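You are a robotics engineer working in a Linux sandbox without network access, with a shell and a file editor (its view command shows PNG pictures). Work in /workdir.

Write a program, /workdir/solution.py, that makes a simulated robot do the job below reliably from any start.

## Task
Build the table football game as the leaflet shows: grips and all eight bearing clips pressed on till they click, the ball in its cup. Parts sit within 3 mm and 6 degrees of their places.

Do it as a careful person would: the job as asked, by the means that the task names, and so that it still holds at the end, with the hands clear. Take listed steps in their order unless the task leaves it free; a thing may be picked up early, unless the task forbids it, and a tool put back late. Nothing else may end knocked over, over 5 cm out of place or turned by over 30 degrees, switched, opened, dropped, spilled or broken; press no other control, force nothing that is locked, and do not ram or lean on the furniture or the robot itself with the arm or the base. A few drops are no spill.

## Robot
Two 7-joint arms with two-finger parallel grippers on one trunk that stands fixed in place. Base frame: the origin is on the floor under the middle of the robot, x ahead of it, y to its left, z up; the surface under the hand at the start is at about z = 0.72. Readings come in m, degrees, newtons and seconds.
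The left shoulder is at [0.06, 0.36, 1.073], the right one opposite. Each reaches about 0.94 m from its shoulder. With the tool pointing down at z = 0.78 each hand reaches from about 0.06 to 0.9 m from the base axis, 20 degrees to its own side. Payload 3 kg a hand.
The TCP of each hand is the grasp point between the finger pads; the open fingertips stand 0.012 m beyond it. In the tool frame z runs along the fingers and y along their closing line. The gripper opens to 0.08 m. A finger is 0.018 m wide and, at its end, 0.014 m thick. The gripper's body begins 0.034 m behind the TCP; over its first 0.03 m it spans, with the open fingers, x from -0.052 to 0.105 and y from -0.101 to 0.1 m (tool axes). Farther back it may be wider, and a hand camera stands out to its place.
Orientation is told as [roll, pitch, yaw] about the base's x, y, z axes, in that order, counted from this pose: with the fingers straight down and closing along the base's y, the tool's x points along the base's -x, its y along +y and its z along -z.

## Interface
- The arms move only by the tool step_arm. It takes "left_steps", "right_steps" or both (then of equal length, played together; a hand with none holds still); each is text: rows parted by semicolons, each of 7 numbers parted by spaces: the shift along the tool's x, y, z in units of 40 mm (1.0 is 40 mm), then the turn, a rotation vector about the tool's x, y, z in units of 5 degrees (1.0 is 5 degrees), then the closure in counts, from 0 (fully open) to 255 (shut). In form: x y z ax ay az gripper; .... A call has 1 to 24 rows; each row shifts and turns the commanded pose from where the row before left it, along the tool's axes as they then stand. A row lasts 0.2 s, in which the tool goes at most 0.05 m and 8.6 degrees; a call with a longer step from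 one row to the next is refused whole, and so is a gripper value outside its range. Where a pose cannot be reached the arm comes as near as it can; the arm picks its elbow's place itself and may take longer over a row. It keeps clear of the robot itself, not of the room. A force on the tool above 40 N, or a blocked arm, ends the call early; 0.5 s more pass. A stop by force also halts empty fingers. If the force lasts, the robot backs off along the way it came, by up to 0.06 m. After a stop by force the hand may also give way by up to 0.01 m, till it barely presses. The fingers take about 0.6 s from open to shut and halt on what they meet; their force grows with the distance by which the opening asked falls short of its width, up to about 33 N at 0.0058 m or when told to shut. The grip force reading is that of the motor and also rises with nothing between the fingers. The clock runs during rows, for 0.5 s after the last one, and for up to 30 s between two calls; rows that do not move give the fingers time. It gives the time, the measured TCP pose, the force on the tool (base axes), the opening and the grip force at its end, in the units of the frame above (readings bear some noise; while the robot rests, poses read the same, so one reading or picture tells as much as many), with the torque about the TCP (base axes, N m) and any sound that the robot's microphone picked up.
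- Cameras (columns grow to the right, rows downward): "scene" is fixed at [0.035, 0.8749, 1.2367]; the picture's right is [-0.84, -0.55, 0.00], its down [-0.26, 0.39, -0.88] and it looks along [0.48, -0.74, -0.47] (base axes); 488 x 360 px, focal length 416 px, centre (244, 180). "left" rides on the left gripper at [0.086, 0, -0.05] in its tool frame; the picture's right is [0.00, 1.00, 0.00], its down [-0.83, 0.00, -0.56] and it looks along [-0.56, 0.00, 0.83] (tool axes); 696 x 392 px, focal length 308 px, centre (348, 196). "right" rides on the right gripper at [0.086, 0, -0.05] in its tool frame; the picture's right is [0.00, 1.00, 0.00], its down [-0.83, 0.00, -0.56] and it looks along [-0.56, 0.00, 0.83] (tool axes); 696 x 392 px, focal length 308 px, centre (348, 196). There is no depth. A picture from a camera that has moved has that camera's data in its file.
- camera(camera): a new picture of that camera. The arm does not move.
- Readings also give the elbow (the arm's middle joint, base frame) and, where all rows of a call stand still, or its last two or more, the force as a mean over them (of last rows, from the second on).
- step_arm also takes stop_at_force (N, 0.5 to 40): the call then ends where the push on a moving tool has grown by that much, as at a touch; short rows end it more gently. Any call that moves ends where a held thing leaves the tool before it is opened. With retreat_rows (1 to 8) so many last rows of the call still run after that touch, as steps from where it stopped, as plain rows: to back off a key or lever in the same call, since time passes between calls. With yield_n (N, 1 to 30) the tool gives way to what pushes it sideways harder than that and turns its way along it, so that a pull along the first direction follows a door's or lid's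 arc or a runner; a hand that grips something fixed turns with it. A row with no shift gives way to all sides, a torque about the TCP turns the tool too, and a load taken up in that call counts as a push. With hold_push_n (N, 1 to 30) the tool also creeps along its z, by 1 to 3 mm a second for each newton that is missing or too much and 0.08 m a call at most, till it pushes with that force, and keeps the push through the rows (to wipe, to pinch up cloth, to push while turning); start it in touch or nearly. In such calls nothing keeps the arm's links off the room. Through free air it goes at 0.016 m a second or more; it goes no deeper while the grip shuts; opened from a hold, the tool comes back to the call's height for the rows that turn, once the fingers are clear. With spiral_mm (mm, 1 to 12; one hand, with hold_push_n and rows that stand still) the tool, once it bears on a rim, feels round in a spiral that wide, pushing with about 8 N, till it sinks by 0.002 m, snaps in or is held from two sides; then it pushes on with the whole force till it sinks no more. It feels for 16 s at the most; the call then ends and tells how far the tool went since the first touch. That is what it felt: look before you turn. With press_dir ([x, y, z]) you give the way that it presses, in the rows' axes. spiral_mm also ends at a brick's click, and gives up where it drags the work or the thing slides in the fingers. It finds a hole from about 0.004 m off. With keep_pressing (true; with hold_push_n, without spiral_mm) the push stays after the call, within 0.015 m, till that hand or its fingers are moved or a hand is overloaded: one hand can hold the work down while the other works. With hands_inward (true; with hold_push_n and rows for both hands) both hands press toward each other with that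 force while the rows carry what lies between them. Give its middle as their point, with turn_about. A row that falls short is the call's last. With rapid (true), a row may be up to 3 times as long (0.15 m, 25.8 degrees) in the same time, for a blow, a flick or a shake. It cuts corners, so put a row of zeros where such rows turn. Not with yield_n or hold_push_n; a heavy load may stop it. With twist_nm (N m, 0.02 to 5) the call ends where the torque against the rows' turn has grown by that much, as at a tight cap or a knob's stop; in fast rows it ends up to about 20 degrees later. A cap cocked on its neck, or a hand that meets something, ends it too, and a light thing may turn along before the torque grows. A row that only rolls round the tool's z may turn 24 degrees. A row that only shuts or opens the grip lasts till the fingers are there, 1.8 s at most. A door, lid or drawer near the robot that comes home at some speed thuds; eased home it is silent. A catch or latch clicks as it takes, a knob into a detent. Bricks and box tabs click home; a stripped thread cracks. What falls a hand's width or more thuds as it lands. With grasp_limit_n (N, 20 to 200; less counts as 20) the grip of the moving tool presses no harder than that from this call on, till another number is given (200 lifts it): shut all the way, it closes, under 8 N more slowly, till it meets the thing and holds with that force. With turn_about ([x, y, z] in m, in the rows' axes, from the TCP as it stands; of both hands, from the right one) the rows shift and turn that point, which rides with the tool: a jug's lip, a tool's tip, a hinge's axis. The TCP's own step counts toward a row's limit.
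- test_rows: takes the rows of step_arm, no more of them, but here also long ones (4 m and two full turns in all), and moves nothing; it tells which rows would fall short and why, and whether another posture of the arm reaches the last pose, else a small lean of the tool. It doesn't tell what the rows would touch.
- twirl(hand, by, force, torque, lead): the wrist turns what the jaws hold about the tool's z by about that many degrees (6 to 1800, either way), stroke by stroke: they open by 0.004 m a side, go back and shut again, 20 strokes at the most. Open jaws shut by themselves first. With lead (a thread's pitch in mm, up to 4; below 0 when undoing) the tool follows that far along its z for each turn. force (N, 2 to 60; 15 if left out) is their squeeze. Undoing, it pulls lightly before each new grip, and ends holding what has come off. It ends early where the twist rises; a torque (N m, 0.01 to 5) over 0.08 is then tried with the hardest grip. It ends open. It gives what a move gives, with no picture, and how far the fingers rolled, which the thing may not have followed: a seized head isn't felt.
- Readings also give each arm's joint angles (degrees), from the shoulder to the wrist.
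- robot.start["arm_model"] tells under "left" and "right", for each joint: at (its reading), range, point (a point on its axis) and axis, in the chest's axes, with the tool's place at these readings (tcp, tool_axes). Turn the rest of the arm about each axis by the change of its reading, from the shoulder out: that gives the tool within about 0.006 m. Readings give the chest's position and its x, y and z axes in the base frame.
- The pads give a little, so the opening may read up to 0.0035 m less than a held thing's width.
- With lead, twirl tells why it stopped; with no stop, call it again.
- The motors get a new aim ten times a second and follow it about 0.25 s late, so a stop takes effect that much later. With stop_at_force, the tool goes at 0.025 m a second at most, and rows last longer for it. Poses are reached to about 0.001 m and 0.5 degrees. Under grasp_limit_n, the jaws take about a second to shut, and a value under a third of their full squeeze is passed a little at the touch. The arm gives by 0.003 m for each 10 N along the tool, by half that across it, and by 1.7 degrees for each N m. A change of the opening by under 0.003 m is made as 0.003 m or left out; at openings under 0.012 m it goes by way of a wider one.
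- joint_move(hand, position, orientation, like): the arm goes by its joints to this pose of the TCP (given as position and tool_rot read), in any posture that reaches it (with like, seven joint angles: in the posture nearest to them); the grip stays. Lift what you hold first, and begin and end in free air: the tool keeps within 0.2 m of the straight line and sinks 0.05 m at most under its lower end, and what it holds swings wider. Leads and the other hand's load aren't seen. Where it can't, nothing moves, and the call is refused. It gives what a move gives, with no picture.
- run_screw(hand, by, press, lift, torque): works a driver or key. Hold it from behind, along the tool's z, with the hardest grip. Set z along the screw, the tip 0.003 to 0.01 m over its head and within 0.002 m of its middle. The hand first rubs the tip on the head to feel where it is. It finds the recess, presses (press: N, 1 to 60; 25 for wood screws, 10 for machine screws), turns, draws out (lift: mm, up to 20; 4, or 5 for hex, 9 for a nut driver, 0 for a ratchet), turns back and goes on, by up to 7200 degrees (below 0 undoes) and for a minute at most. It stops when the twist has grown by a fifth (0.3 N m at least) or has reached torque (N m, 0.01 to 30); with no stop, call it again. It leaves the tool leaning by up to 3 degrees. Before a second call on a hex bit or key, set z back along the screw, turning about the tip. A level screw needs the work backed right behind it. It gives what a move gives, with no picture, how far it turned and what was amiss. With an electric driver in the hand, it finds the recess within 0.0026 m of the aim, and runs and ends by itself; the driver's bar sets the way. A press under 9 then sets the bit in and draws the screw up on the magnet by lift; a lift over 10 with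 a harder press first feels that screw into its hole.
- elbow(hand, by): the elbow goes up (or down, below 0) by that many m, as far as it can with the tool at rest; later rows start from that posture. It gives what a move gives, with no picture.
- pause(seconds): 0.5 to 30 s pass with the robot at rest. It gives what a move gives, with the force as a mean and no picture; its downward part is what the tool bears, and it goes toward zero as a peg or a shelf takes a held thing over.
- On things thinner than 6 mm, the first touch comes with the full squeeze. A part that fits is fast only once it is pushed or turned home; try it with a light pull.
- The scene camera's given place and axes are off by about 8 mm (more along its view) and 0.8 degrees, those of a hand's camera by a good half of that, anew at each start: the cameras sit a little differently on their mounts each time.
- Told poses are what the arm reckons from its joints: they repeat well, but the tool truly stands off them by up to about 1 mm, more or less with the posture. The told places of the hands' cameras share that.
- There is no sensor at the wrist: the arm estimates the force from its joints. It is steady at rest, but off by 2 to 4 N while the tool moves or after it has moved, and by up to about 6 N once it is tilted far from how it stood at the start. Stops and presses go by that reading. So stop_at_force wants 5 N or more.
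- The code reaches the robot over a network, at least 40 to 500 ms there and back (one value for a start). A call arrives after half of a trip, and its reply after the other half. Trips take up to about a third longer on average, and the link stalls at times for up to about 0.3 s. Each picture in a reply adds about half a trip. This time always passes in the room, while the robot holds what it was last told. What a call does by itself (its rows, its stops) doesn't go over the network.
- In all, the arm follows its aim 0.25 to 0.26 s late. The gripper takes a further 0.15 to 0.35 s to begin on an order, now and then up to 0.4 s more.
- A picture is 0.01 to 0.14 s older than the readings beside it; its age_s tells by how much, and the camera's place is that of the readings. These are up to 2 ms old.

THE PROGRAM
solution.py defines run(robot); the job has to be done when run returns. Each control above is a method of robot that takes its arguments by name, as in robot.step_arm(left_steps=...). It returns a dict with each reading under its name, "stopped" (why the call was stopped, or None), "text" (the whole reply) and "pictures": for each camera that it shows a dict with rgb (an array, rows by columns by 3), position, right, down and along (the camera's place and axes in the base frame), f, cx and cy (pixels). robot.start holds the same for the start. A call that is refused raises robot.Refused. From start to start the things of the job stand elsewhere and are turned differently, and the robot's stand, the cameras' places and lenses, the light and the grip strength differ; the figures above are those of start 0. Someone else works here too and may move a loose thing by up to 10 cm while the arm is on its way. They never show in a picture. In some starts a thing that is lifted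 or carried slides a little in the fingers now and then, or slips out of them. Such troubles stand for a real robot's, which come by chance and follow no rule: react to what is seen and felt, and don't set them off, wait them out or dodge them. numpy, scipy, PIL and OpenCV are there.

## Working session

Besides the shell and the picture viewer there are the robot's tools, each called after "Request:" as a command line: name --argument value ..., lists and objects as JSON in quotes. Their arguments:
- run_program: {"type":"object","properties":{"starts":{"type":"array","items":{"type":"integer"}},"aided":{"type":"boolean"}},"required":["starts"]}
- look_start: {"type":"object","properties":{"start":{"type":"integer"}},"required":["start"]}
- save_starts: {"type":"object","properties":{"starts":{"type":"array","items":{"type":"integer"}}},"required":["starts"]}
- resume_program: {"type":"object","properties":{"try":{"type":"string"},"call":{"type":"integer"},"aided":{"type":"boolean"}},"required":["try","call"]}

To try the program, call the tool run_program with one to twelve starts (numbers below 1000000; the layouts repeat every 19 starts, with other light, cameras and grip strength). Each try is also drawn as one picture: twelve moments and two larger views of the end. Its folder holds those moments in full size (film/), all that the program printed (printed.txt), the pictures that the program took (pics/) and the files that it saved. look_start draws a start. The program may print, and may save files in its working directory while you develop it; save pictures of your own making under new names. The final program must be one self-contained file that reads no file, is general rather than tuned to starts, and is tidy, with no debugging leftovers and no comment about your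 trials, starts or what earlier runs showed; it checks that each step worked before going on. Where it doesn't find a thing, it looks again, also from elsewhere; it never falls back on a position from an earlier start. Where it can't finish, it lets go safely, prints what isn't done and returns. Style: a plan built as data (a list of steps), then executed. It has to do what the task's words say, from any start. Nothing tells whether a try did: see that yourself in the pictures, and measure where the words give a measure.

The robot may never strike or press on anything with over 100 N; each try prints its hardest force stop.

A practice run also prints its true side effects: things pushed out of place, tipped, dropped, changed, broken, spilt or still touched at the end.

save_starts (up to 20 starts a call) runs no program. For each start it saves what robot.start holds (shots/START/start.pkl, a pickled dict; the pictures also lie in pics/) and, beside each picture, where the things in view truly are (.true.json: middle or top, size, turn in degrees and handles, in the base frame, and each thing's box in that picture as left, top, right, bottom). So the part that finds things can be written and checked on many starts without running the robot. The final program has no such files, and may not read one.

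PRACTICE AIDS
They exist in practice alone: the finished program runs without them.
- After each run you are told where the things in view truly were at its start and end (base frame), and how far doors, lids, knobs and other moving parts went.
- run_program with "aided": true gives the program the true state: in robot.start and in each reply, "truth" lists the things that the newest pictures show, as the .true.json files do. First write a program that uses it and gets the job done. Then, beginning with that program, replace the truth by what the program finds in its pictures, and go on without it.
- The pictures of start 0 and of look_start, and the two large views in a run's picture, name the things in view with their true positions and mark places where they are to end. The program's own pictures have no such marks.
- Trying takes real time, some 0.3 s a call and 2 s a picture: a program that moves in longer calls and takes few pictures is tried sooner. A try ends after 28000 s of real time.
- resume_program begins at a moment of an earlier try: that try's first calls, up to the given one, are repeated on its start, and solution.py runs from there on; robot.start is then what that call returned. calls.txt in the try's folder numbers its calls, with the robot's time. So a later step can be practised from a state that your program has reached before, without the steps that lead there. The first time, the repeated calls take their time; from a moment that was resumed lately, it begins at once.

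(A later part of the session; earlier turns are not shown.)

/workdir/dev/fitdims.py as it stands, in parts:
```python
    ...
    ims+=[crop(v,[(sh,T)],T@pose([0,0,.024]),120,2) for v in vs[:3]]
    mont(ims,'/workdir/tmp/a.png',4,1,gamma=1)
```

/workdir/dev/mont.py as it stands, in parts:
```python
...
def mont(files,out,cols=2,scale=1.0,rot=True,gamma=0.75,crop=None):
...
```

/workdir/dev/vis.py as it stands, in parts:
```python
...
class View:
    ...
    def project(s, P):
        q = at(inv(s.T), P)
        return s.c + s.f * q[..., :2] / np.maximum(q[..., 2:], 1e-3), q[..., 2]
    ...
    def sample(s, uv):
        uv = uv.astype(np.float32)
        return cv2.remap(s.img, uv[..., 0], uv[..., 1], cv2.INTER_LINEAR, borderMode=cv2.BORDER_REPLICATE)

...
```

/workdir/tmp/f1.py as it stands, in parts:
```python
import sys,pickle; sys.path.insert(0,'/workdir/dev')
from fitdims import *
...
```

Request:
run_program --starts '[12,13,14,15,16,17,18]' --aided true

```text
start 12: the program ran to its end; ended at 55 s after 39 calls; force stops 0; side effects: none; picture: runs/009_start12/film.png
truly, at the start (base frame, m): table football frame middle [0.447, 0.027, 0.763], turned 89.0 degrees; keeper rod middle [0.54, -0.338, 0.763], turned 90.0 degrees; striker rod middle [0.6, -0.338, 0.763], turned -90.0 degrees; red goal middle [0.66, -0.024, 0.744], turned 97.0 degrees; striker rod middle [0.54, 0.358, 0.763], turned 90.0 degrees; keeper rod middle [0.6, 0.358, 0.763], turned -90.0 degrees; blue goal middle [0.309, 0.296, 0.744], turned -79.0 degrees; game ball middle [0.477, 0.205, 0.73], turned -53.0 degrees; rod grip middle [0.32, -0.274, 0.73], turned 131.0 degrees; rod grip middle [0.488, -0.315, 0.73], turned 174.0 degrees; bearing clip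 middle [0.534, -0.137, 0.729], turned -58.0 degrees; bearing clip middle [0.43, -0.122, 0.729], turned -153.0 degrees; bearing clip middle [0.355, -0.358, 0.729], turned -97.0 degrees; rod grip middle [0.452, 0.321, 0.73], turned -13.0 degrees; rod grip middle [0.46, 0.454, 0.73], turned -50.0 degrees; bearing clip middle [0.425, 0.21, 0.729], turned 146.0 degrees
truly, at the end (base frame, m): table football frame middle [0.447, 0.027, 0.763], turned 89.0 degrees; keeper rod middle [0.54, -0.338, 0.763], turned 90.0 degrees; striker rod middle [0.6, -0.338, 0.763], turned -90.0 degrees; red goal middle [0.66, -0.024, 0.744], turned 97.0 degrees; striker rod middle [0.54, 0.358, 0.763], turned 90.0 degrees; keeper rod middle [0.6, 0.358, 0.763], turned -90.0 degrees; blue goal middle [0.309, 0.296, 0.744], turned -79.0 degrees; game ball middle [0.477, 0.205, 0.73], turned -53.0 degrees; rod grip middle [0.32, -0.274, 0.73], turned 131.0 degrees; rod grip middle [0.488, -0.315, 0.73], turned 174.0 degrees; bearing clip middle [0.534, -0.137, 0.729], turned -58.0 degrees; bearing clip middle [0.43, -0.122, 0.729], turned -153.0 degrees; bearing clip middle [0.371, -0.14, 0.729], turned 70.0 degrees; bearing clip middle [0.355, -0.358, 0.729], turned -97.0 degrees; rod grip middle [0.452, 0.321, 0.73], turned -13.0 degrees; rod grip middle [0.46, 0.454, 0.73], turned -50.0 degrees

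start 13: the program ran to its end; ended at 53 s after 35 calls; force stops 0; side effects: none; picture: runs/009_start13/film.png
truly, at the start (base frame, m): table football frame middle [0.639, 0.001, 0.763], turned -87.0 degrees; keeper rod middle [0.69, -0.338, 0.763], turned 90.0 degrees; striker rod middle [0.75, -0.338, 0.763], turned -90.0 degrees; red goal middle [0.821, -0.154, 0.744], turned 100.0 degrees; striker rod middle [0.69, 0.358, 0.763], turned 90.0 degrees; keeper rod middle [0.75, 0.358, 0.763], turned -90.0 degrees; blue goal middle [0.679, 0.165, 0.744], turned 161.0 degrees; game ball middle [0.591, 0.485, 0.73], turned -80.0 degrees; rod grip middle [0.56, -0.239, 0.73], turned 172.0 degrees; rod grip middle [0.62, -0.36, 0.73], turned 159.0 degrees; bearing clip middle [0.568, -0.148, 0.729], turned 164.0 degrees; bearing clip middle [0.731, -0.154, 0.729], turned 84.0 degrees; bearing clip middle [0.426, -0.252, 0.729], turned 16.0 degrees; bearing clip middle [0.457, -0.15, 0.729], turned -129.0 degrees; rod grip middle [0.569, 0.331, 0.73], turned -66.0 degrees; rod grip middle [0.502, 0.305, 0.73], turned -41.0 degrees
truly, at the end (base frame, m): table football frame middle [0.639, 0.001, 0.763], turned -87.0 degrees; keeper rod middle [0.69, -0.338, 0.763], turned 90.0 degrees; striker rod middle [0.75, -0.338, 0.763], turned -90.0 degrees; red goal middle [0.821, -0.154, 0.744], turned 100.0 degrees; striker rod middle [0.69, 0.358, 0.763], turned 90.0 degrees; keeper rod middle [0.75, 0.358, 0.763], turned -90.0 degrees; blue goal middle [0.679, 0.165, 0.744], turned 161.0 degrees; game ball middle [0.591, 0.485, 0.73], turned -80.0 degrees; rod grip middle [0.56, -0.239, 0.73], turned 172.0 degrees; rod grip middle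 [0.62, -0.36, 0.73], turned 159.0 degrees; bearing clip middle [0.568, -0.148, 0.729], turned 164.0 degrees; bearing clip middle [0.731, -0.154, 0.729], turned 84.0 degrees; bearing clip middle [0.426, -0.252, 0.729], turned 16.0 degrees; bearing clip middle [0.457, -0.15, 0.729], turned -129.0 degrees; rod grip middle [0.569, 0.331, 0.73], turned -66.0 degrees; rod grip middle [0.502, 0.305, 0.73], turned -41.0 degrees
REFUSED it found no way there; nothing moved
REFUSED it found no way there; nothing moved

start 14: the program ran to its end; ended at 63 s after 37 calls; force stops 0; side effects: none; picture: runs/009_start14/film.png
truly, at the start (base frame, m): table football frame middle [0.606, -0.079, 0.763], turned -91.0 degrees; keeper rod middle [0.69, -0.438, 0.763], turned 90.0 degrees; striker rod middle [0.75, -0.438, 0.763], turned -90.0 degrees; red goal middle [0.739, -0.236, 0.744], turned 3.0 degrees; striker rod middle [0.69, 0.258, 0.763], turned 90.0 degrees; keeper rod middle [0.75, 0.258, 0.763], turned -90.0 degrees; blue goal middle [0.549, 0.093, 0.744], turned 164.0 degrees; game ball middle [0.458, 0.189, 0.73], turned -148.0 degrees; rod grip middle [0.601, -0.396, 0.73], turned 177.0 degrees; rod grip middle [0.527, -0.513, 0.73], turned 122.0 degrees; bearing clip middle [0.818, -0.266, 0.729], turned 90.0 degrees; bearing clip middle [0.484, -0.277, 0.729], turned -170.0 degrees; bearing clip middle [0.652, -0.256, 0.729], turned -72.0 degrees; bearing clip middle [0.58, -0.458, 0.729], turned 142.0 degrees; rod grip middle [0.625, 0.216, 0.73], turned -47.0 degrees; rod grip middle [0.569, 0.176, 0.73], turned -44.0 degrees
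truly, at the end (base frame, m): table football frame middle [0.606, -0.079, 0.763], turned -91.0 degrees; keeper rod middle [0.69, -0.438, 0.763], turned 90.0 degrees; striker rod middle [0.75, -0.438, 0.763], turned -90.0 degrees; red goal middle [0.739, -0.236, 0.744], turned 3.0 degrees; striker rod middle [0.69, 0.258, 0.763], turned 90.0 degrees; keeper rod middle [0.75, 0.258, 0.763], turned -90.0 degrees; blue goal middle [0.549, 0.093, 0.744], turned 164.0 degrees; game ball middle [0.458, 0.189, 0.73], turned -148.0 degrees; rod grip middle [0.601, -0.396, 0.73], turned 177.0 degrees; rod grip middle [0.527, -0.513, 0.73], turned 122.0 degrees; bearing clip middle [0.818, -0.266, 0.729], turned 90.0 degrees; bearing clip middle [0.484, -0.277, 0.729], turned -170.0 degrees; bearing clip middle [0.652, -0.256, 0.729], turned -72.0 degrees; bearing clip middle [0.58, -0.458, 0.729], turned 142.0 degrees; rod grip middle [0.625, 0.216, 0.73], turned -47.0 degrees; rod grip middle [0.569, 0.176, 0.73], turned -44.0 degrees
REFUSED it found no way there; nothing moved

start 15: the program ran to its end; ended at 60 s after 39 calls; force stops 0; side effects: none; picture: runs/009_start15/film.png
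truly, at the start (base frame, m): table football frame middle [0.478, -0.113, 0.763], turned -91.0 degrees; keeper rod middle [0.54, -0.438, 0.763], turned 90.0 degrees; striker rod middle [0.6, -0.438, 0.763], turned -90.0 degrees; red goal middle [0.657, -0.278, 0.744], turned -72.0 degrees; striker rod middle [0.54, 0.258, 0.763], turned 90.0 degrees; keeper rod middle [0.6, 0.258, 0.763], turned -90.0 degrees; blue goal middle [0.663, 0.23, 0.744], turned -136.0 degrees; game ball middle [0.293, 0.366, 0.73], turned 71.0 degrees; rod grip middle [0.334, -0.337, 0.73], turned -174.0 degrees; rod grip middle [0.402, -0.529, 0.73], turned 111.0 degrees; bearing clip middle [0.437, 0.025, 0.729], turned 69.0 degrees; bearing clip middle [0.468, -0.374, 0.729], turned -69.0 degrees; bearing clip middle [0.44, -0.317, 0.729], turned -121.0 degrees; bearing clip middle [0.317, -0.467, 0.729], turned 4.0 degrees; rod grip middle [0.487, 0.24, 0.73], turned -29.0 degrees; rod grip middle [0.461, 0.344, 0.73], turned 1.0 degrees
truly, at the end (base frame, m): table football frame middle [0.478, -0.113, 0.763], turned -91.0 degrees; keeper rod middle [0.54, -0.438, 0.763], turned 90.0 degrees; striker rod middle [0.6, -0.438, 0.763], turned -90.0 degrees; red goal middle [0.657, -0.278, 0.744], turned -72.0 degrees; striker rod middle [0.54, 0.258, 0.763], turned 90.0 degrees; keeper rod middle [0.6, 0.258, 0.763], turned -90.0 degrees; blue goal middle [0.663, 0.23, 0.744], turned -136.0 degrees; game ball middle [0.293, 0.366, 0.73], turned 71.0 degrees; rod grip middle [0.334, -0.337, 0.73], turned -174.0 degrees; rod grip middle [0.402, -0.529, 0.73], turned 111.0 degrees; bearing clip middle [0.468, -0.374, 0.729], turned -69.0 degrees; bearing clip middle [0.44, -0.317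, 0.729], turned -121.0 degrees; bearing clip middle [0.317, -0.467, 0.729], turned 4.0 degrees; rod grip middle [0.487, 0.24, 0.73], turned -29.0 degrees; rod grip middle [0.461, 0.344, 0.73], turned 1.0 degrees; bearing clip middle [0.407, 0.074, 0.729], turned -28.0 degrees

start 16: the program ran to its end; ended at 54 s after 39 calls; force stops 0; side effects: none; picture: runs/009_start16/film.png
truly, at the start (base frame, m): table football frame middle [0.545, -0.003, 0.763], turned -102.0 degrees; keeper rod middle [0.59, -0.388, 0.763], turned 90.0 degrees; striker rod middle [0.65, -0.388, 0.763], turned -90.0 degrees; red goal middle [0.361, -0.436, 0.744], turned 130.0 degrees; striker rod middle [0.59, 0.308, 0.763], turned 90.0 degrees; keeper rod middle [0.65, 0.308, 0.763], turned -90.0 degrees; blue goal middle [0.387, 0.201, 0.744], turned 2.0 degrees; game ball middle [0.465, 0.455, 0.73], turned 139.0 degrees; rod grip middle [0.536, -0.282, 0.73], turned 164.0 degrees; rod grip middle [0.537, -0.42, 0.73], turned 173.0 degrees; bearing clip middle [0.376, -0.186, 0.729], turned 137.0 degrees; bearing clip middle [0.451, -0.227, 0.729], turned -36.0 degrees; bearing clip middle [0.433, -0.408, 0.729], turned -121.0 degrees; bearing clip middle [0.564, -0.208, 0.729], turned -156.0 degrees; rod grip middle [0.542, 0.227, 0.73], turned -46.0 degrees; rod grip middle [0.504, 0.354, 0.73], turned -32.0 degrees
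truly, at the end (base frame, m): table football frame middle [0.545, -0.003, 0.763], turned -102.0 degrees; keeper rod middle [0.59, -0.388, 0.763], turned 90.0 degrees; striker rod middle [0.65, -0.388, 0.763], turned -90.0 degrees; red goal middle [0.361, -0.436, 0.744], turned 130.0 degrees; striker rod middle [0.59, 0.308, 0.763], turned 90.0 degrees; keeper rod middle [0.65, 0.308, 0.763], turned -90.0 degrees; blue goal middle [0.387, 0.201, 0.744], turned 2.0 degrees; game ball middle [0.465, 0.455, 0.73], turned 139.0 degrees; rod grip middle [0.536, -0.282, 0.73], turned 164.0 degrees; rod grip middle [0.537, -0.42, 0.73], turned 173.0 degrees; bearing clip middle [0.376, -0.186, 0.729], turned 137.0 degrees; bearing clip middle [0.451, -0.227, 0.729], turned -36.0 degrees; bearing clip middle [0.433, -0.408, 0.729], turned -121.0 degrees; bearing clip middle [0.564, -0.208, 0.729], turned -156.0 degrees; rod grip middle [0.542, 0.227, 0.73], turned -46.0 degrees; rod grip middle [0.504, 0.354, 0.73], turned -32.0 degrees

start 17: the program ran to its end; ended at 68 s after 39 calls; force stops 0; side effects: none; picture: runs/009_start17/film.png
truly, at the start (base frame, m): table football frame middle [0.57, 0.01, 0.763], turned -78.0 degrees; keeper rod middle [0.64, -0.338, 0.763], turned 90.0 degrees; striker rod middle [0.7, -0.338, 0.763], turned -90.0 degrees; red goal middle [0.551, -0.285, 0.744], turned -61.0 degrees; striker rod middle [0.64, 0.358, 0.763], turned 90.0 degrees; keeper rod middle [0.7, 0.358, 0.763], turned -90.0 degrees; blue goal middle [0.796, 0.247, 0.744], turned -71.0 degrees; rod grip middle [0.476, -0.198, 0.73], turned 114.0 degrees; rod grip middle [0.476, -0.352, 0.73], turned 167.0 degrees; bearing clip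 middle [0.576, -0.214, 0.729], turned 74.0 degrees; bearing clip middle [0.419, -0.418, 0.729], turned 146.0 degrees; bearing clip middle [0.767, -0.172, 0.729], turned -98.0 degrees; bearing clip middle [0.455, -0.279, 0.729], turned 0.0 degrees; rod grip middle [0.548, 0.315, 0.73], turned -38.0 degrees; rod grip middle [0.525, 0.41, 0.73], turned -27.0 degrees; bearing clip middle [0.398, 0.304, 0.729], turned 85.0 degrees
truly, at the end (base frame, m): table football frame middle [0.57, 0.01, 0.763], turned -78.0 degrees; keeper rod middle [0.64, -0.338, 0.763], turned 90.0 degrees; striker rod middle [0.7, -0.338, 0.763], turned -90.0 degrees; red goal middle [0.551, -0.285, 0.744], turned -61.0 degrees; striker rod middle [0.64, 0.358, 0.763], turned 90.0 degrees; keeper rod middle [0.7, 0.358, 0.763], turned -90.0 degrees; blue goal middle [0.796, 0.247, 0.744], turned -71.0 degrees; game ball middle [0.458, 0.543, 0.73], turned -27.0 degrees; rod grip middle [0.476, -0.198, 0.73], turned 114.0 degrees; rod grip middle [0.476, -0.352, 0.73], turned 167.0 degrees; bearing clip middle [0.576, -0.214, 0.729], turned 74.0 degrees; bearing clip middle [0.419, -0.418, 0.729], turned 146.0 degrees; bearing clip middle [0.767, -0.172, 0.729], turned -98.0 degrees; bearing clip middle [0.455, -0.279, 0.729], turned 0.0 degrees; rod grip middle [0.548, 0.315, 0.73], turned -38.0 degrees; rod grip middle [0.525, 0.41, 0.73], turned -27.0 degrees

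start 18: the program ran to its end; ended at 46 s after 35 calls; force stops 0; side effects: none; picture: runs/009_start18/film.png
truly, at the start (base frame, m): table football frame middle [0.619, 0.03, 0.763], turned -87.0 degrees; keeper rod middle [0.69, -0.288, 0.763], turned 90.0 degrees; striker rod middle [0.75, -0.288, 0.763], turned -90.0 degrees; red goal middle [0.535, -0.324, 0.744], turned -159.0 degrees; striker rod middle [0.69, 0.408, 0.763], turned 90.0 degrees; keeper rod middle [0.75, 0.408, 0.763], turned -90.0 degrees; blue goal middle [0.662, 0.204, 0.744], turned 118.0 degrees; game ball middle [0.552, 0.269, 0.73], turned 6.0 degrees; rod grip middle [0.628, -0.208, 0.73], turned 157.0 degrees; rod grip middle [0.634, -0.386, 0.73], turned 141.0 degrees; bearing clip middle [0.644, -0.123, 0.729], turned -11.0 degrees; bearing clip middle [0.58, -0.161, 0.729], turned -51.0 degrees; bearing clip middle [0.479, -0.189, 0.729], turned -152.0 degrees; bearing clip middle [0.565, -0.235, 0.729], turned 58.0 degrees; rod grip middle [0.608, 0.375, 0.73], turned -25.0 degrees; rod grip middle [0.514, 0.382, 0.73], turned -53.0 degrees
truly, at the end (base frame, m): table football frame middle [0.619, 0.03, 0.763], turned -87.0 degrees; keeper rod middle [0.69, -0.288, 0.763], turned 90.0 degrees; striker rod middle [0.75, -0.288, 0.763], turned -90.0 degrees; red goal middle [0.535, -0.324, 0.744], turned -159.0 degrees; striker rod middle [0.69, 0.408, 0.763], turned 90.0 degrees; keeper rod middle [0.75, 0.408, 0.763], turned -90.0 degrees; blue goal middle [0.662, 0.204, 0.744], turned 118.0 degrees; game ball middle [0.552, 0.269, 0.73], turned 6.0 degrees; rod grip middle [0.628, -0.208, 0.73], turned 157.0 degrees; rod grip middle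 [0.634, -0.386, 0.73], turned 141.0 degrees; bearing clip middle [0.644, -0.123, 0.729], turned -11.0 degrees; bearing clip middle [0.58, -0.161, 0.729], turned -51.0 degrees; bearing clip middle [0.479, -0.189, 0.729], turned -152.0 degrees; bearing clip middle [0.565, -0.235, 0.729], turned 58.0 degrees; rod grip middle [0.608, 0.375, 0.73], turned -25.0 degrees; rod grip middle [0.514, 0.382, 0.73], turned -53.0 degrees
REFUSED it found no way there; nothing moved
REFUSED it found no way there; nothing moved
```

```bash
cd /workdir
cat > tmp/top.py <<'EOF'
import sys,pickle,glob; sys.path.insert(0,'/workdir/dev')
from arm import *; from mont import mont
ims=[]
for s in range(19):
    L=pickle.load(open(glob.glob(f'/workdir/runs/00[89]_start{s}/log.pkl')[0],'rb'))
    X,Y=np.meshgrid(np.arange(1.05,0.2,-0.0032),np.arange(0.72,-0.72,-0.0032),indexing='ij')
    P=np.stack([X,Y,0*X+0.73],-1); out=np.zeros(X.shape+(3,),np.float32); best=np.full(X.shape,9.)
    for l in L[:5]:
        v=View(l[2]); uv,z=v.project(P); ok=(uv>0).all(-1)&(uv<[695,391]).all(-1)&~((uv[...,1]>295)&(np.abs(np.abs(uv[...,0]-348)-170)<70))
        d=np.where(ok,np.hypot(X-v.T[0,3],Y-v.T[1,3]),9); m=d<best; out[m]=v.sample(uv)[m]; best=np.minimum(best,d)
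    im=np.ascontiguousarray(out[:,:,::-1]).astype(np.uint8); cv2.putText(im,str(s),(5,20),0,0.7,(0,255,255),2); ims.append(im)
mont(ims,'/workdir/tmp/a.png',4,1,rot=False)
EOF
python3 tmp/top.py
```

```text
(no output)
```

View /workdir/tmp/a.png

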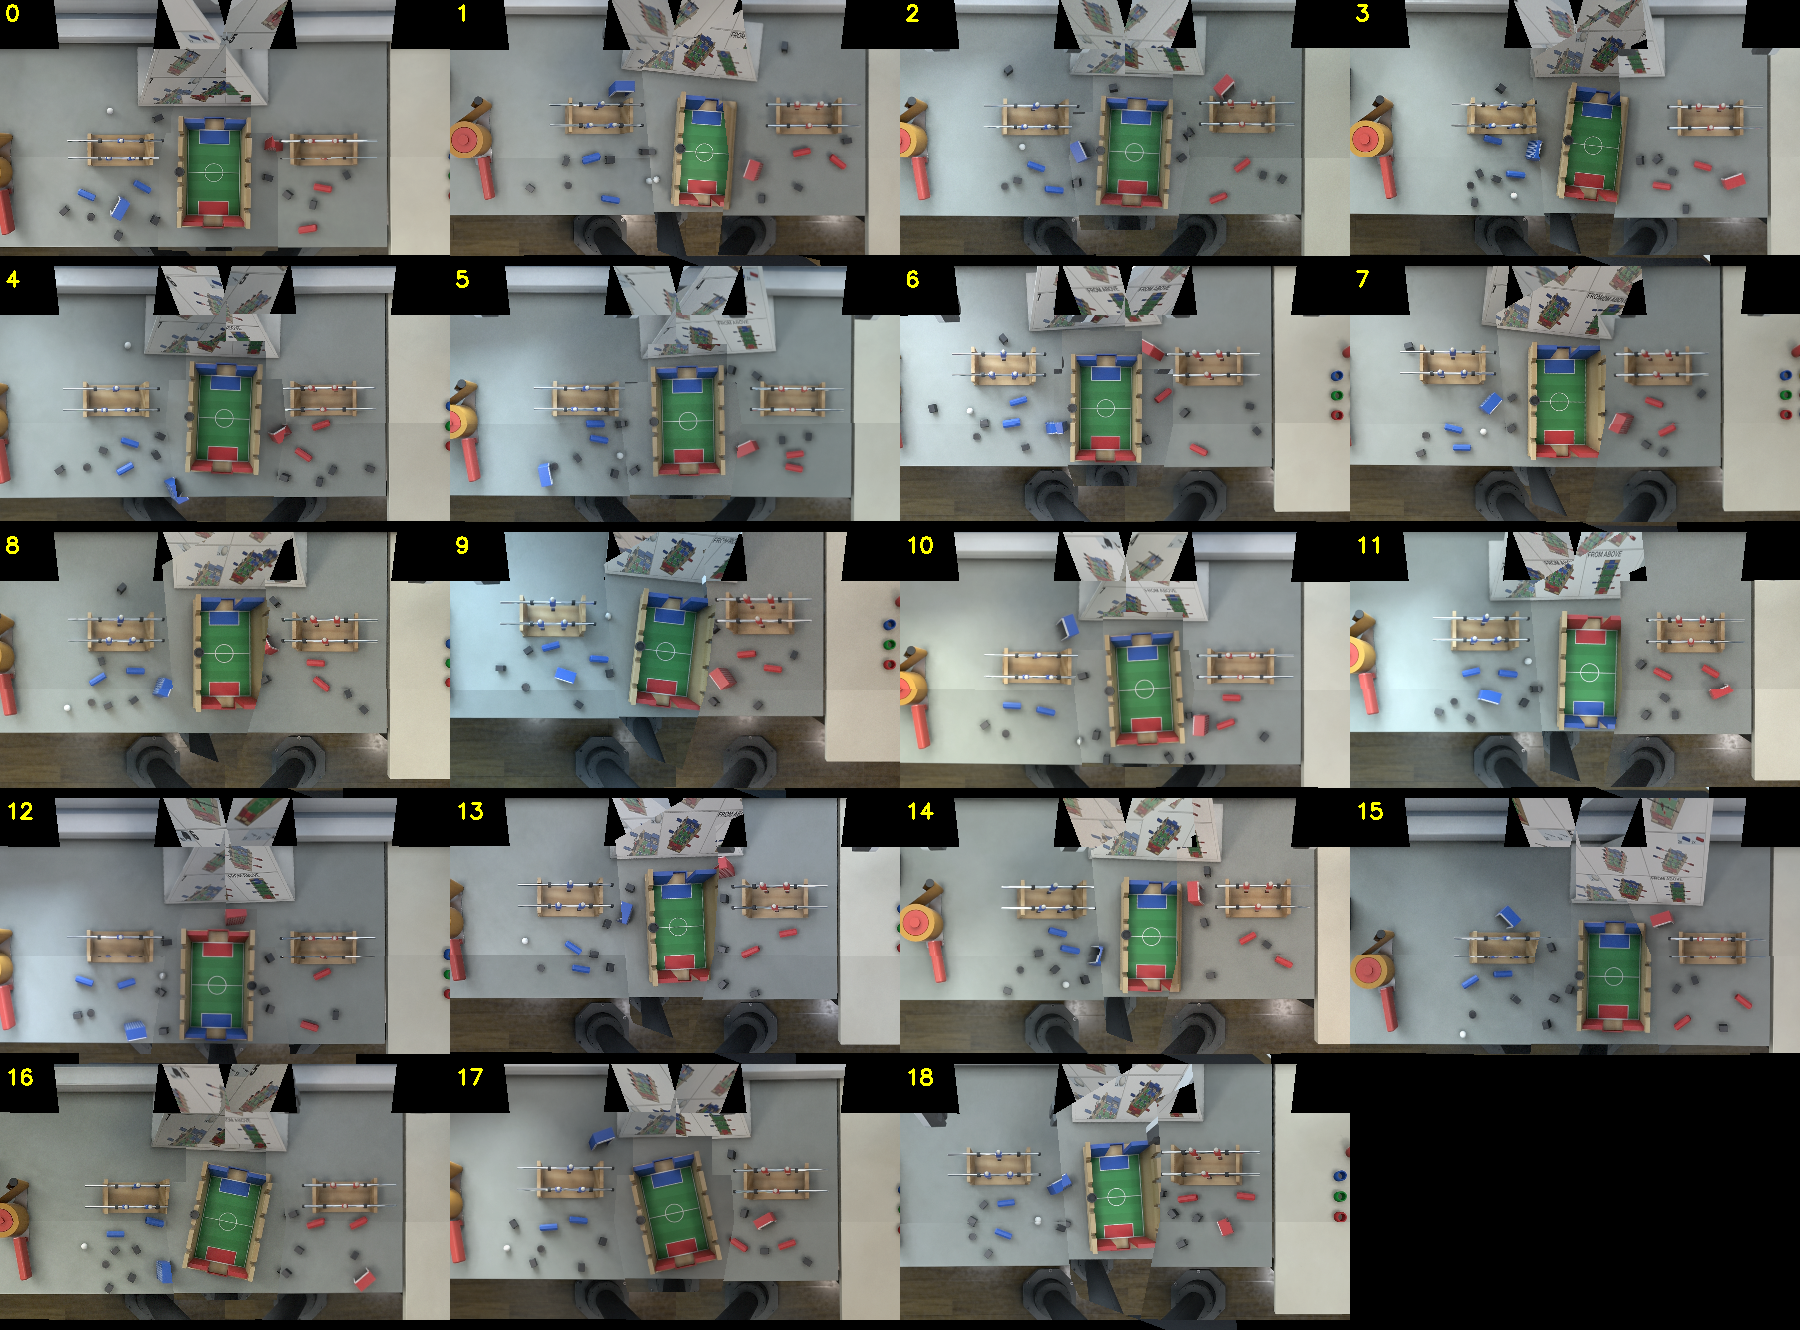

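```bash
cd /workdir; ls; ls dev runs | head -100; wc -l dev/*.py
```

```text
dev
pics
runs
shots
solution.py
start0
tmp
dev:
__pycache__
arm.py
base.py
base2.py
fitdims.py
fitframe.py
mont.py
vis.py

runs:
002_start1
003_start0
004_start0
005_start0
006_start0
007_start0
008_start0
008_start1
008_start10
008_start11
008_start2
008_start3
008_start4
008_start5
008_start6
008_start7
008_start8
008_start9
009_start12
009_start13
009_start14
009_start15
009_start16
009_start17
009_start18
   53 dev/arm.py
   35 dev/base.py
   17 dev/base2.py
   54 dev/fitdims.py
   71 dev/fitframe.py
   17 dev/mont.py
  168 dev/vis.py
  415 total
```

```bash
cd /workdir; cat dev/vis.py; cat dev/arm.py
```

```text
import numpy as np, cv2
from scipy.spatial.transform import Rotation as Rot

MM = 1e-3
def pose(p=(0, 0, 0), R=None):
    T = np.eye(4); T[:3, 3] = p
    if R is not None: T[:3, :3] = R
    return T
def turn(axis, deg):
    return Rot.from_euler(axis, deg, degrees=True).as_matrix()
def inv(T):
    return pose(-T[:3, :3].T @ T[:3, 3], T[:3, :3].T)
def at(T, p):
    return np.asarray(p, float) @ T[:3, :3].T + T[:3, 3]
def nudge(v):
    return pose(v[:3], Rot.from_rotvec(v[3:]).as_matrix())
def twist(T):
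    return np.r_[T[:3, 3], Rot.from_matrix(T[:3, :3]).as_rotvec()]

PAINT = dict(table=(125, 130, 128), wood=(185, 150, 100), green=(35, 105, 45), red=(170, 35, 42), blue=(40, 72, 160),
             black=(40, 40, 43), white=(215, 215, 212), steel=(170, 172, 176), pad=(60, 61, 64))
NAMES = list(PAINT)
RGB = np.array([PAINT[n] for n in NAMES], float)

class Solid:
    """convex body between two like polygons"""
    def __init__(s, a, b, paint):
        a, b = np.array(a, float) * MM, np.array(b, float) * MM
        n = len(a); a2, b2 = np.roll(a, -1, 0), np.roll(b, -1, 0)
        s.points = np.vstack([a, b]); mid = s.points.mean(0)
        N = np.vstack([np.cross(a2 - a, b - a), np.cross(a[1] - a[0], a[2] - a[0]), np.cross(b[1] - b[0], b[2] - b[0])])
        on = np.vstack([a, a[0], b[0]])
        N /= np.linalg.norm(N, axis=1, keepdims=True)
        N *= np.sign(((on - mid) * N).sum(1))[:, None]
        s.N, s.d = N, (N * on).sum(1)
        s.edges = np.vstack([np.stack(e, 1) for e in ((a, a2), (b, b2), (a, b))])
        i = np.arange(n)
        s.faces = np.vstack([np.c_[i, 0 * i + n], np.c_[i, 0 * i + n + 1], np.c_[i, (i - 1) % n]])
        s.paint = NAMES.index(paint)
        s.mid, s.radius = mid, np.linalg.norm(s.points - mid, axis=1).max()

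def box(x0, x1, y0, y1, z0, z1, paint):
    ring = [(x0, y0), (x1, y0), (x1, y1), (x0, y1)]
    return Solid([(*p, z0) for p in ring], [(*p, z1) for p in ring], paint)

def drum(axis, lo, hi, r, paint, centre=(0, 0), n=20, r2=None):
    a = (np.arange(n) + 0.5) * 2 * np.pi / n
    def ring(h, rad):
        rad = rad / np.cos(np.pi / n) if n <= 8 else rad / np.cos(np.pi / n) ** 0.5
        return np.insert(np.c_[centre[0] + rad * np.cos(a), centre[1] + rad * np.sin(a)], axis, h, axis=1)
    return Solid(ring(lo, r), ring(hi, r if r2 is None else r2), paint)

class Shape:
    def __init__(s, solids, lines=()):
        s.solids = solids
        s.lines = np.array(lines, float).reshape(-1, 2, 3) * MM
        s.edges = np.vstack([b.edges for b in solids] + [s.lines])
        s.normals = np.vstack([b.N[b.faces] for b in solids] + [np.tile([0, 0, 1.0], (len(s.lines), 2, 1))])
        s.is_line = np.arange(len(s.edges)) >= len(s.edges) - len(s.lines)
        s.points = np.vstack([b.points for b in solids])

def cast(scene, eye, rays):
    """first hit of each ray: its parameter, paint, normal"""
    best = np.full(len(rays), np.inf); paint = np.zeros(len(rays), int); normal = np.zeros((len(rays), 3))
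    length = np.linalg.norm(rays, axis=1)
    for shape, T in scene:
        o, D = at(inv(T), eye), rays @ T[:3, :3]
        for b in shape.solids:
            v = b.mid - o
            idx = np.flatnonzero(v @ v - (D @ v / length) ** 2 < b.radius ** 2)
            if not len(idx): continue
            den = D[idx] @ b.N.T
            t = (b.d - b.N @ o) / np.where(np.abs(den) < 1e-12, 1e-12, den)
            enter = np.where(den < 0, t, -np.inf)
            face = enter.argmax(1); t0 = enter.max(1)
            hit = (t0 < np.where(den >= 0, t, np.inf).min(1)) & (t0 > 0) & (t0 < best[idx])
            i = idx[hit]
            best[i], paint[i], normal[i] = t0[hit], b.paint, b.N[face[hit]] @ T[:3, :3].T
    return best, paint, normal

class View:
    def __init__(s, pic, fix=None):
        s.rgb = pic['rgb']; s.img = s.rgb.astype(np.float32)
        s.f, s.c = pic['f'], np.array([pic['cx'] - 0.5, pic['cy'] - 0.5])
        R = Rot.from_matrix(np.c_[pic['right'], pic['down'], pic['along']]).as_matrix()
        s.told = pose(pic['position'], R)
        s.T = s.told if fix is None else s.told @ fix
        s.around = []
    def project(s, P):
        q = at(inv(s.T), P)
        return s.c + s.f * q[..., :2] / np.maximum(q[..., 2:], 1e-3), q[..., 2]
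    def rays(s, uv):
        uv = np.asarray(uv, float).reshape(-1, 2)
        return np.c_[(uv - s.c) / s.f, np.ones(len(uv))] @ s.T[:3, :3].T
    def on_level(s, uv, z):
        r = s.rays(uv)
        return s.T[:3, 3] + r * ((z - s.T[2, 3]) / r[:, 2])[:, None]
    def sample(s, uv):
        uv = uv.astype(np.float32)
        return cv2.remap(s.img, uv[..., 0], uv[..., 1], cv2.INTER_LINEAR, borderMode=cv2.BORDER_REPLICATE)

def outline(view, shape, T, others=(), spacing=4.0, creases=False):
    """points on the visible colour borders and painted lines of a shape"""
    eye = view.T[:3, 3]
    facing = np.einsum('ekj,ej->ek', shape.normals, at(inv(T), eye) - shape.edges[:, 0]) > 0
    bend = (shape.normals[:, 0] * shape.normals[:, 1]).sum(1) < 0.9
    ends, depth = view.project(at(T, shape.edges))
    ok = facing.any(1) & (bend | ~facing.all(1) | shape.is_line) & (depth.max(1) > 0.03)
    px = np.linalg.norm(shape.edges[:, 1] - shape.edges[:, 0], axis=1) * view.f / np.maximum(depth.mean(1), 0.06)
    px = np.minimum(px, np.linalg.norm(ends[:, 1] - ends[:, 0], axis=1))
    count = np.where(ok & (px > 1.0), np.maximum(1, px // spacing), 0).astype(int)
    e = np.repeat(np.arange(len(count)), count)
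    t = (np.arange(len(e)) - np.repeat(np.cumsum(count) - count, count) + 0.5) / count[e]
    along = shape.edges[e, 1] - shape.edges[e, 0]
    P = shape.edges[e, 0] + along * t[:, None]
    uv, z = view.project(at(T, P))
    tan = view.project(at(T, P + 1e-3 * along))[0] - uv
    tan /= np.linalg.norm(tan, axis=1, keepdims=True) + 1e-12
    h, w = view.img.shape[:2]
    keep = (z > 0.03) & (uv > 3).all(1) & (uv < [w - 4, h - 4]).all(1)
    e, t, P, uv, z, tan = (a[keep] for a in (e, t, P, uv, z, tan))
    nor = np.c_[-tan[:, 1], tan[:, 0]]
    scene = [(shape, T), *others, *view.around]
    d, paint, N = cast(scene, eye, view.rays(np.vstack([uv, uv - 1.3 * nor, uv + 1.3 * nor])))
    d, paint, N = d.reshape(3, -1), paint.reshape(3, -1), N.reshape(3, -1, 3)
    line = shape.is_line[e]
    seen = d[0] > z - 0.0006
    hid = cast([*others, *view.around], eye, view.rays(np.vstack([uv - 3 * nor, uv + 3 * nor])))[0].reshape(2, -1)
    seen &= hid.min(0) > z - 0.003
    border = paint[1] != paint[2]
    use = seen & (border | line | (creases & ((N[1] * N[2]).sum(1) < 0.75)))
    return dict(e=e[use], t=t[use], P=P[use], uv=uv[use], nor=nor[use], line=line[use], paint=paint[1:, use].T)

def search(view, o, reach):
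    """signed distance to the matching edge along each normal, and its strength"""
    s = np.arange(-np.ceil(reach) - 3, np.ceil(reach) + 3.01, 0.5)
    if not len(o['uv']): return np.zeros(0), np.zeros(0)
    grid = o['uv'][:, None] + s[None, :, None] * o['nor'][:, None]
    tan = np.c_[o['nor'][:, 1], -o['nor'][:, 0]][:, None]
    prof = sum(view.sample(grid + k * tan) for k in (-1, 0, 1)) / 3
    prof = cv2.GaussianBlur(prof, (5, 1), 1.0)
    step = prof[:, 6:-2] - prof[:, 2:-6]
    a, b = RGB[o['paint'][:, 0]], RGB[o['paint'][:, 1]]
    want = b - a
    grey = want.mean(1, keepdims=True)
    want = want - grey + np.where((np.ptp(want, axis=1) > 40)[:, None], 0.25, 1.0) * grey
    size = np.linalg.norm(want, axis=1, keepdims=True)
    score = np.where(size > 1, np.einsum('nsc,nc->ns', step, want / (size + 1e-9)), np.linalg.norm(step, axis=2))
    white = prof.min(2)
    ridge = white[:, 4:-4] - np.maximum(white[:, 8:], white[:, :-8]) * 0.0 - (white[:, 8:] + white[:, :-8]) / 2
    score = np.where(o['line'][:, None], ridge, score)
    s = s[4:-4]
    mid = score[:, 1:-1]
    peak = (mid >= score[:, :-2]) & (mid > score[:, 2:]) & (np.abs(s[1:-1]) <= reach)
    k = np.where(peak, mid / (1 + (s[1:-1] / reach) ** 2), -1e9).argmax(1) + 1
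    i = np.arange(len(k))
    l, m, r = score[i, k - 1], score[i, k], score[i, k + 1]
    off = s[k] + 0.25 * (l - r) / np.minimum(l - 2 * m + r, -1e-6)
    return off, np.where(peak[i, k - 1], m, 0)

def draw(view, things, scale=2, creases=True, gamma=0.75):
    im = (255 * (view.rgb[:, :, ::-1] / 255.) ** gamma).astype(np.uint8)
    im = cv2.resize(im, None, fx=scale, fy=scale, interpolation=cv2.INTER_CUBIC)
    for k, (shape, T) in enumerate(things):
        o = outline(view, shape, T, things[:k] + things[k + 1:], spacing=2.5, creases=creases)
        for uv, p, ln in zip(o['uv'], o['paint'], o['line']):
            cv2.circle(im, tuple(int(v) for v in ((uv + 0.5) * scale - 0.5) * 16), 12, (0, 255, 255) if p[0] != p[1] or ln else (255, 0, 255), -1, cv2.LINE_AA, 4)
    return im
from vis import *
DOWN = np.diag([-1.0, 1.0, -1.0])
MOUNT = pose([0.0855, 0, -0.0505], Rot.from_matrix(np.c_[[0, 1, 0], [-0.828, 0, -0.5606], [-0.5606, 0, 0.828]]).as_matrix())
def tool(p, yaw=0, pitch=0):
    return pose(p, turn('z', yaw) @ turn('y', pitch) @ DOWN)
def gazing(target, dist, yaw, slant):
    T = tool([0, 0, 0], yaw, 34.1 - slant); C = T @ MOUNT
    T[:3, 3] = np.array(target) - dist * C[:3, 2] - C[:3, 3]
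    return T
class Chain:
    def __init__(s, model, chest):
        s.zero, s.range = np.radians(model['at']), np.radians(model['range'])
        s.axis, s.point = np.array(model['axis']), np.array(model['point']) + chest
        s.axis /= np.linalg.norm(s.axis, axis=1, keepdims=True)
        s.tool = pose(np.array(model['tcp']) + chest, Rot.from_matrix(np.array(model['tool_axes']).T).as_matrix())
    def forward(s, Q):
        R, p = np.tile(np.eye(3), (len(Q), 1, 1)), np.zeros((len(Q), 3))
        axes, points = [], []
        for j in range(7):
            axes.append(R @ s.axis[j]); points.append(R @ s.point[j] + p)
            R = R @ Rot.from_rotvec(np.outer(Q[:, j] - s.zero[j], s.axis[j])).as_matrix()
            p = points[-1] - R @ s.point[j]
        T = np.tile(np.eye(4), (len(Q), 1, 1)); T[:, :3, :3], T[:, :3, 3] = R, p
        return T @ s.tool, np.stack(axes, 1), np.stack(points, 1)
    def strain(s, Q):
        lo = np.maximum(0, 1 - (Q - s.range[:, 0]) / 0.4); hi = np.maximum(0, 1 - (s.range[:, 1] - Q) / 0.4)
        w = np.array([0.1, 0, 0.25, 0, 0.25, 0, 0])
        return (w * Q ** 2 + 4 * (lo ** 3 + hi ** 3)).sum(1), 2 * w * Q + 30 * (hi ** 2 - lo ** 2)
    def settle(s, goals, Q, rounds=40):
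        for k in range(rounds):
            T, axes, points = s.forward(Q)
            e = np.c_[goals[:, :3, 3] - T[:, :3, 3], 0.3 * Rot.from_matrix(goals[:, :3, :3] @ T[:, :3, :3].transpose(0, 2, 1)).as_rotvec()]
            J = np.concatenate([np.cross(axes, T[:, None, :3, 3] - points), 0.3 * axes], 2).transpose(0, 2, 1)
            Jp = J.transpose(0, 2, 1) @ np.linalg.inv(J @ J.transpose(0, 2, 1) + 1e-5 * np.eye(6))
            g = -np.clip(0.08 * s.strain(Q)[1], -0.2, 0.2)[..., None] * (k < rounds - 5)
            dq = (Jp @ (e[..., None] - J @ g) + g)[..., 0]
            Q = np.clip(Q + dq / np.maximum(1, np.abs(dq).max(1, keepdims=True) / 0.4), *(s.range + [0.03, -0.03]).T)
        return Q, np.where(np.linalg.norm(e, axis=1) < 0.002, s.strain(Q)[0], np.inf)
    def solve(s, goal):
        seeds = np.radians([[a, -20 if a else 0, -a, 130, c, 50, d] for a, c in ((0, 0), (60, -60), (-60, 60)) for d in (-160, -45, 70)])
        Q, cost = s.settle(np.tile(goal, (len(seeds), 1, 1)), seeds)
        k = cost.argmin()
        return Q[k], cost[k]
def euler(T):
    return Rot.from_matrix(T[:3, :3] @ DOWN).as_euler('xyz', degrees=True)
if __name__=='__main__':
    import pickle,time
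    np.set_printoptions(precision=1,suppress=True)
    d=pickle.load(open('/workdir/shots/0/start.pkl','rb'))
    c=Chain(d['arm_model']['left'],d['chest position'])
    for p in ([0.5,0.3,0.9],[0.297,0.347,0.74],[0.297,0.347,0.86],[0.6,0.0,0.8],[0.9,0.35,0.74],[0.5,-0.22,0.74]):
        for yaw in (0,60,90,120,150,180,-90):
            t=time.time(); q,cost=c.solve(tool(p,yaw)); print(p,yaw,np.degrees(q),round(cost,2),'elbow',c.forward(q[None])[2][0,3].round(2).tolist(),round(time.time()-t,3))
```

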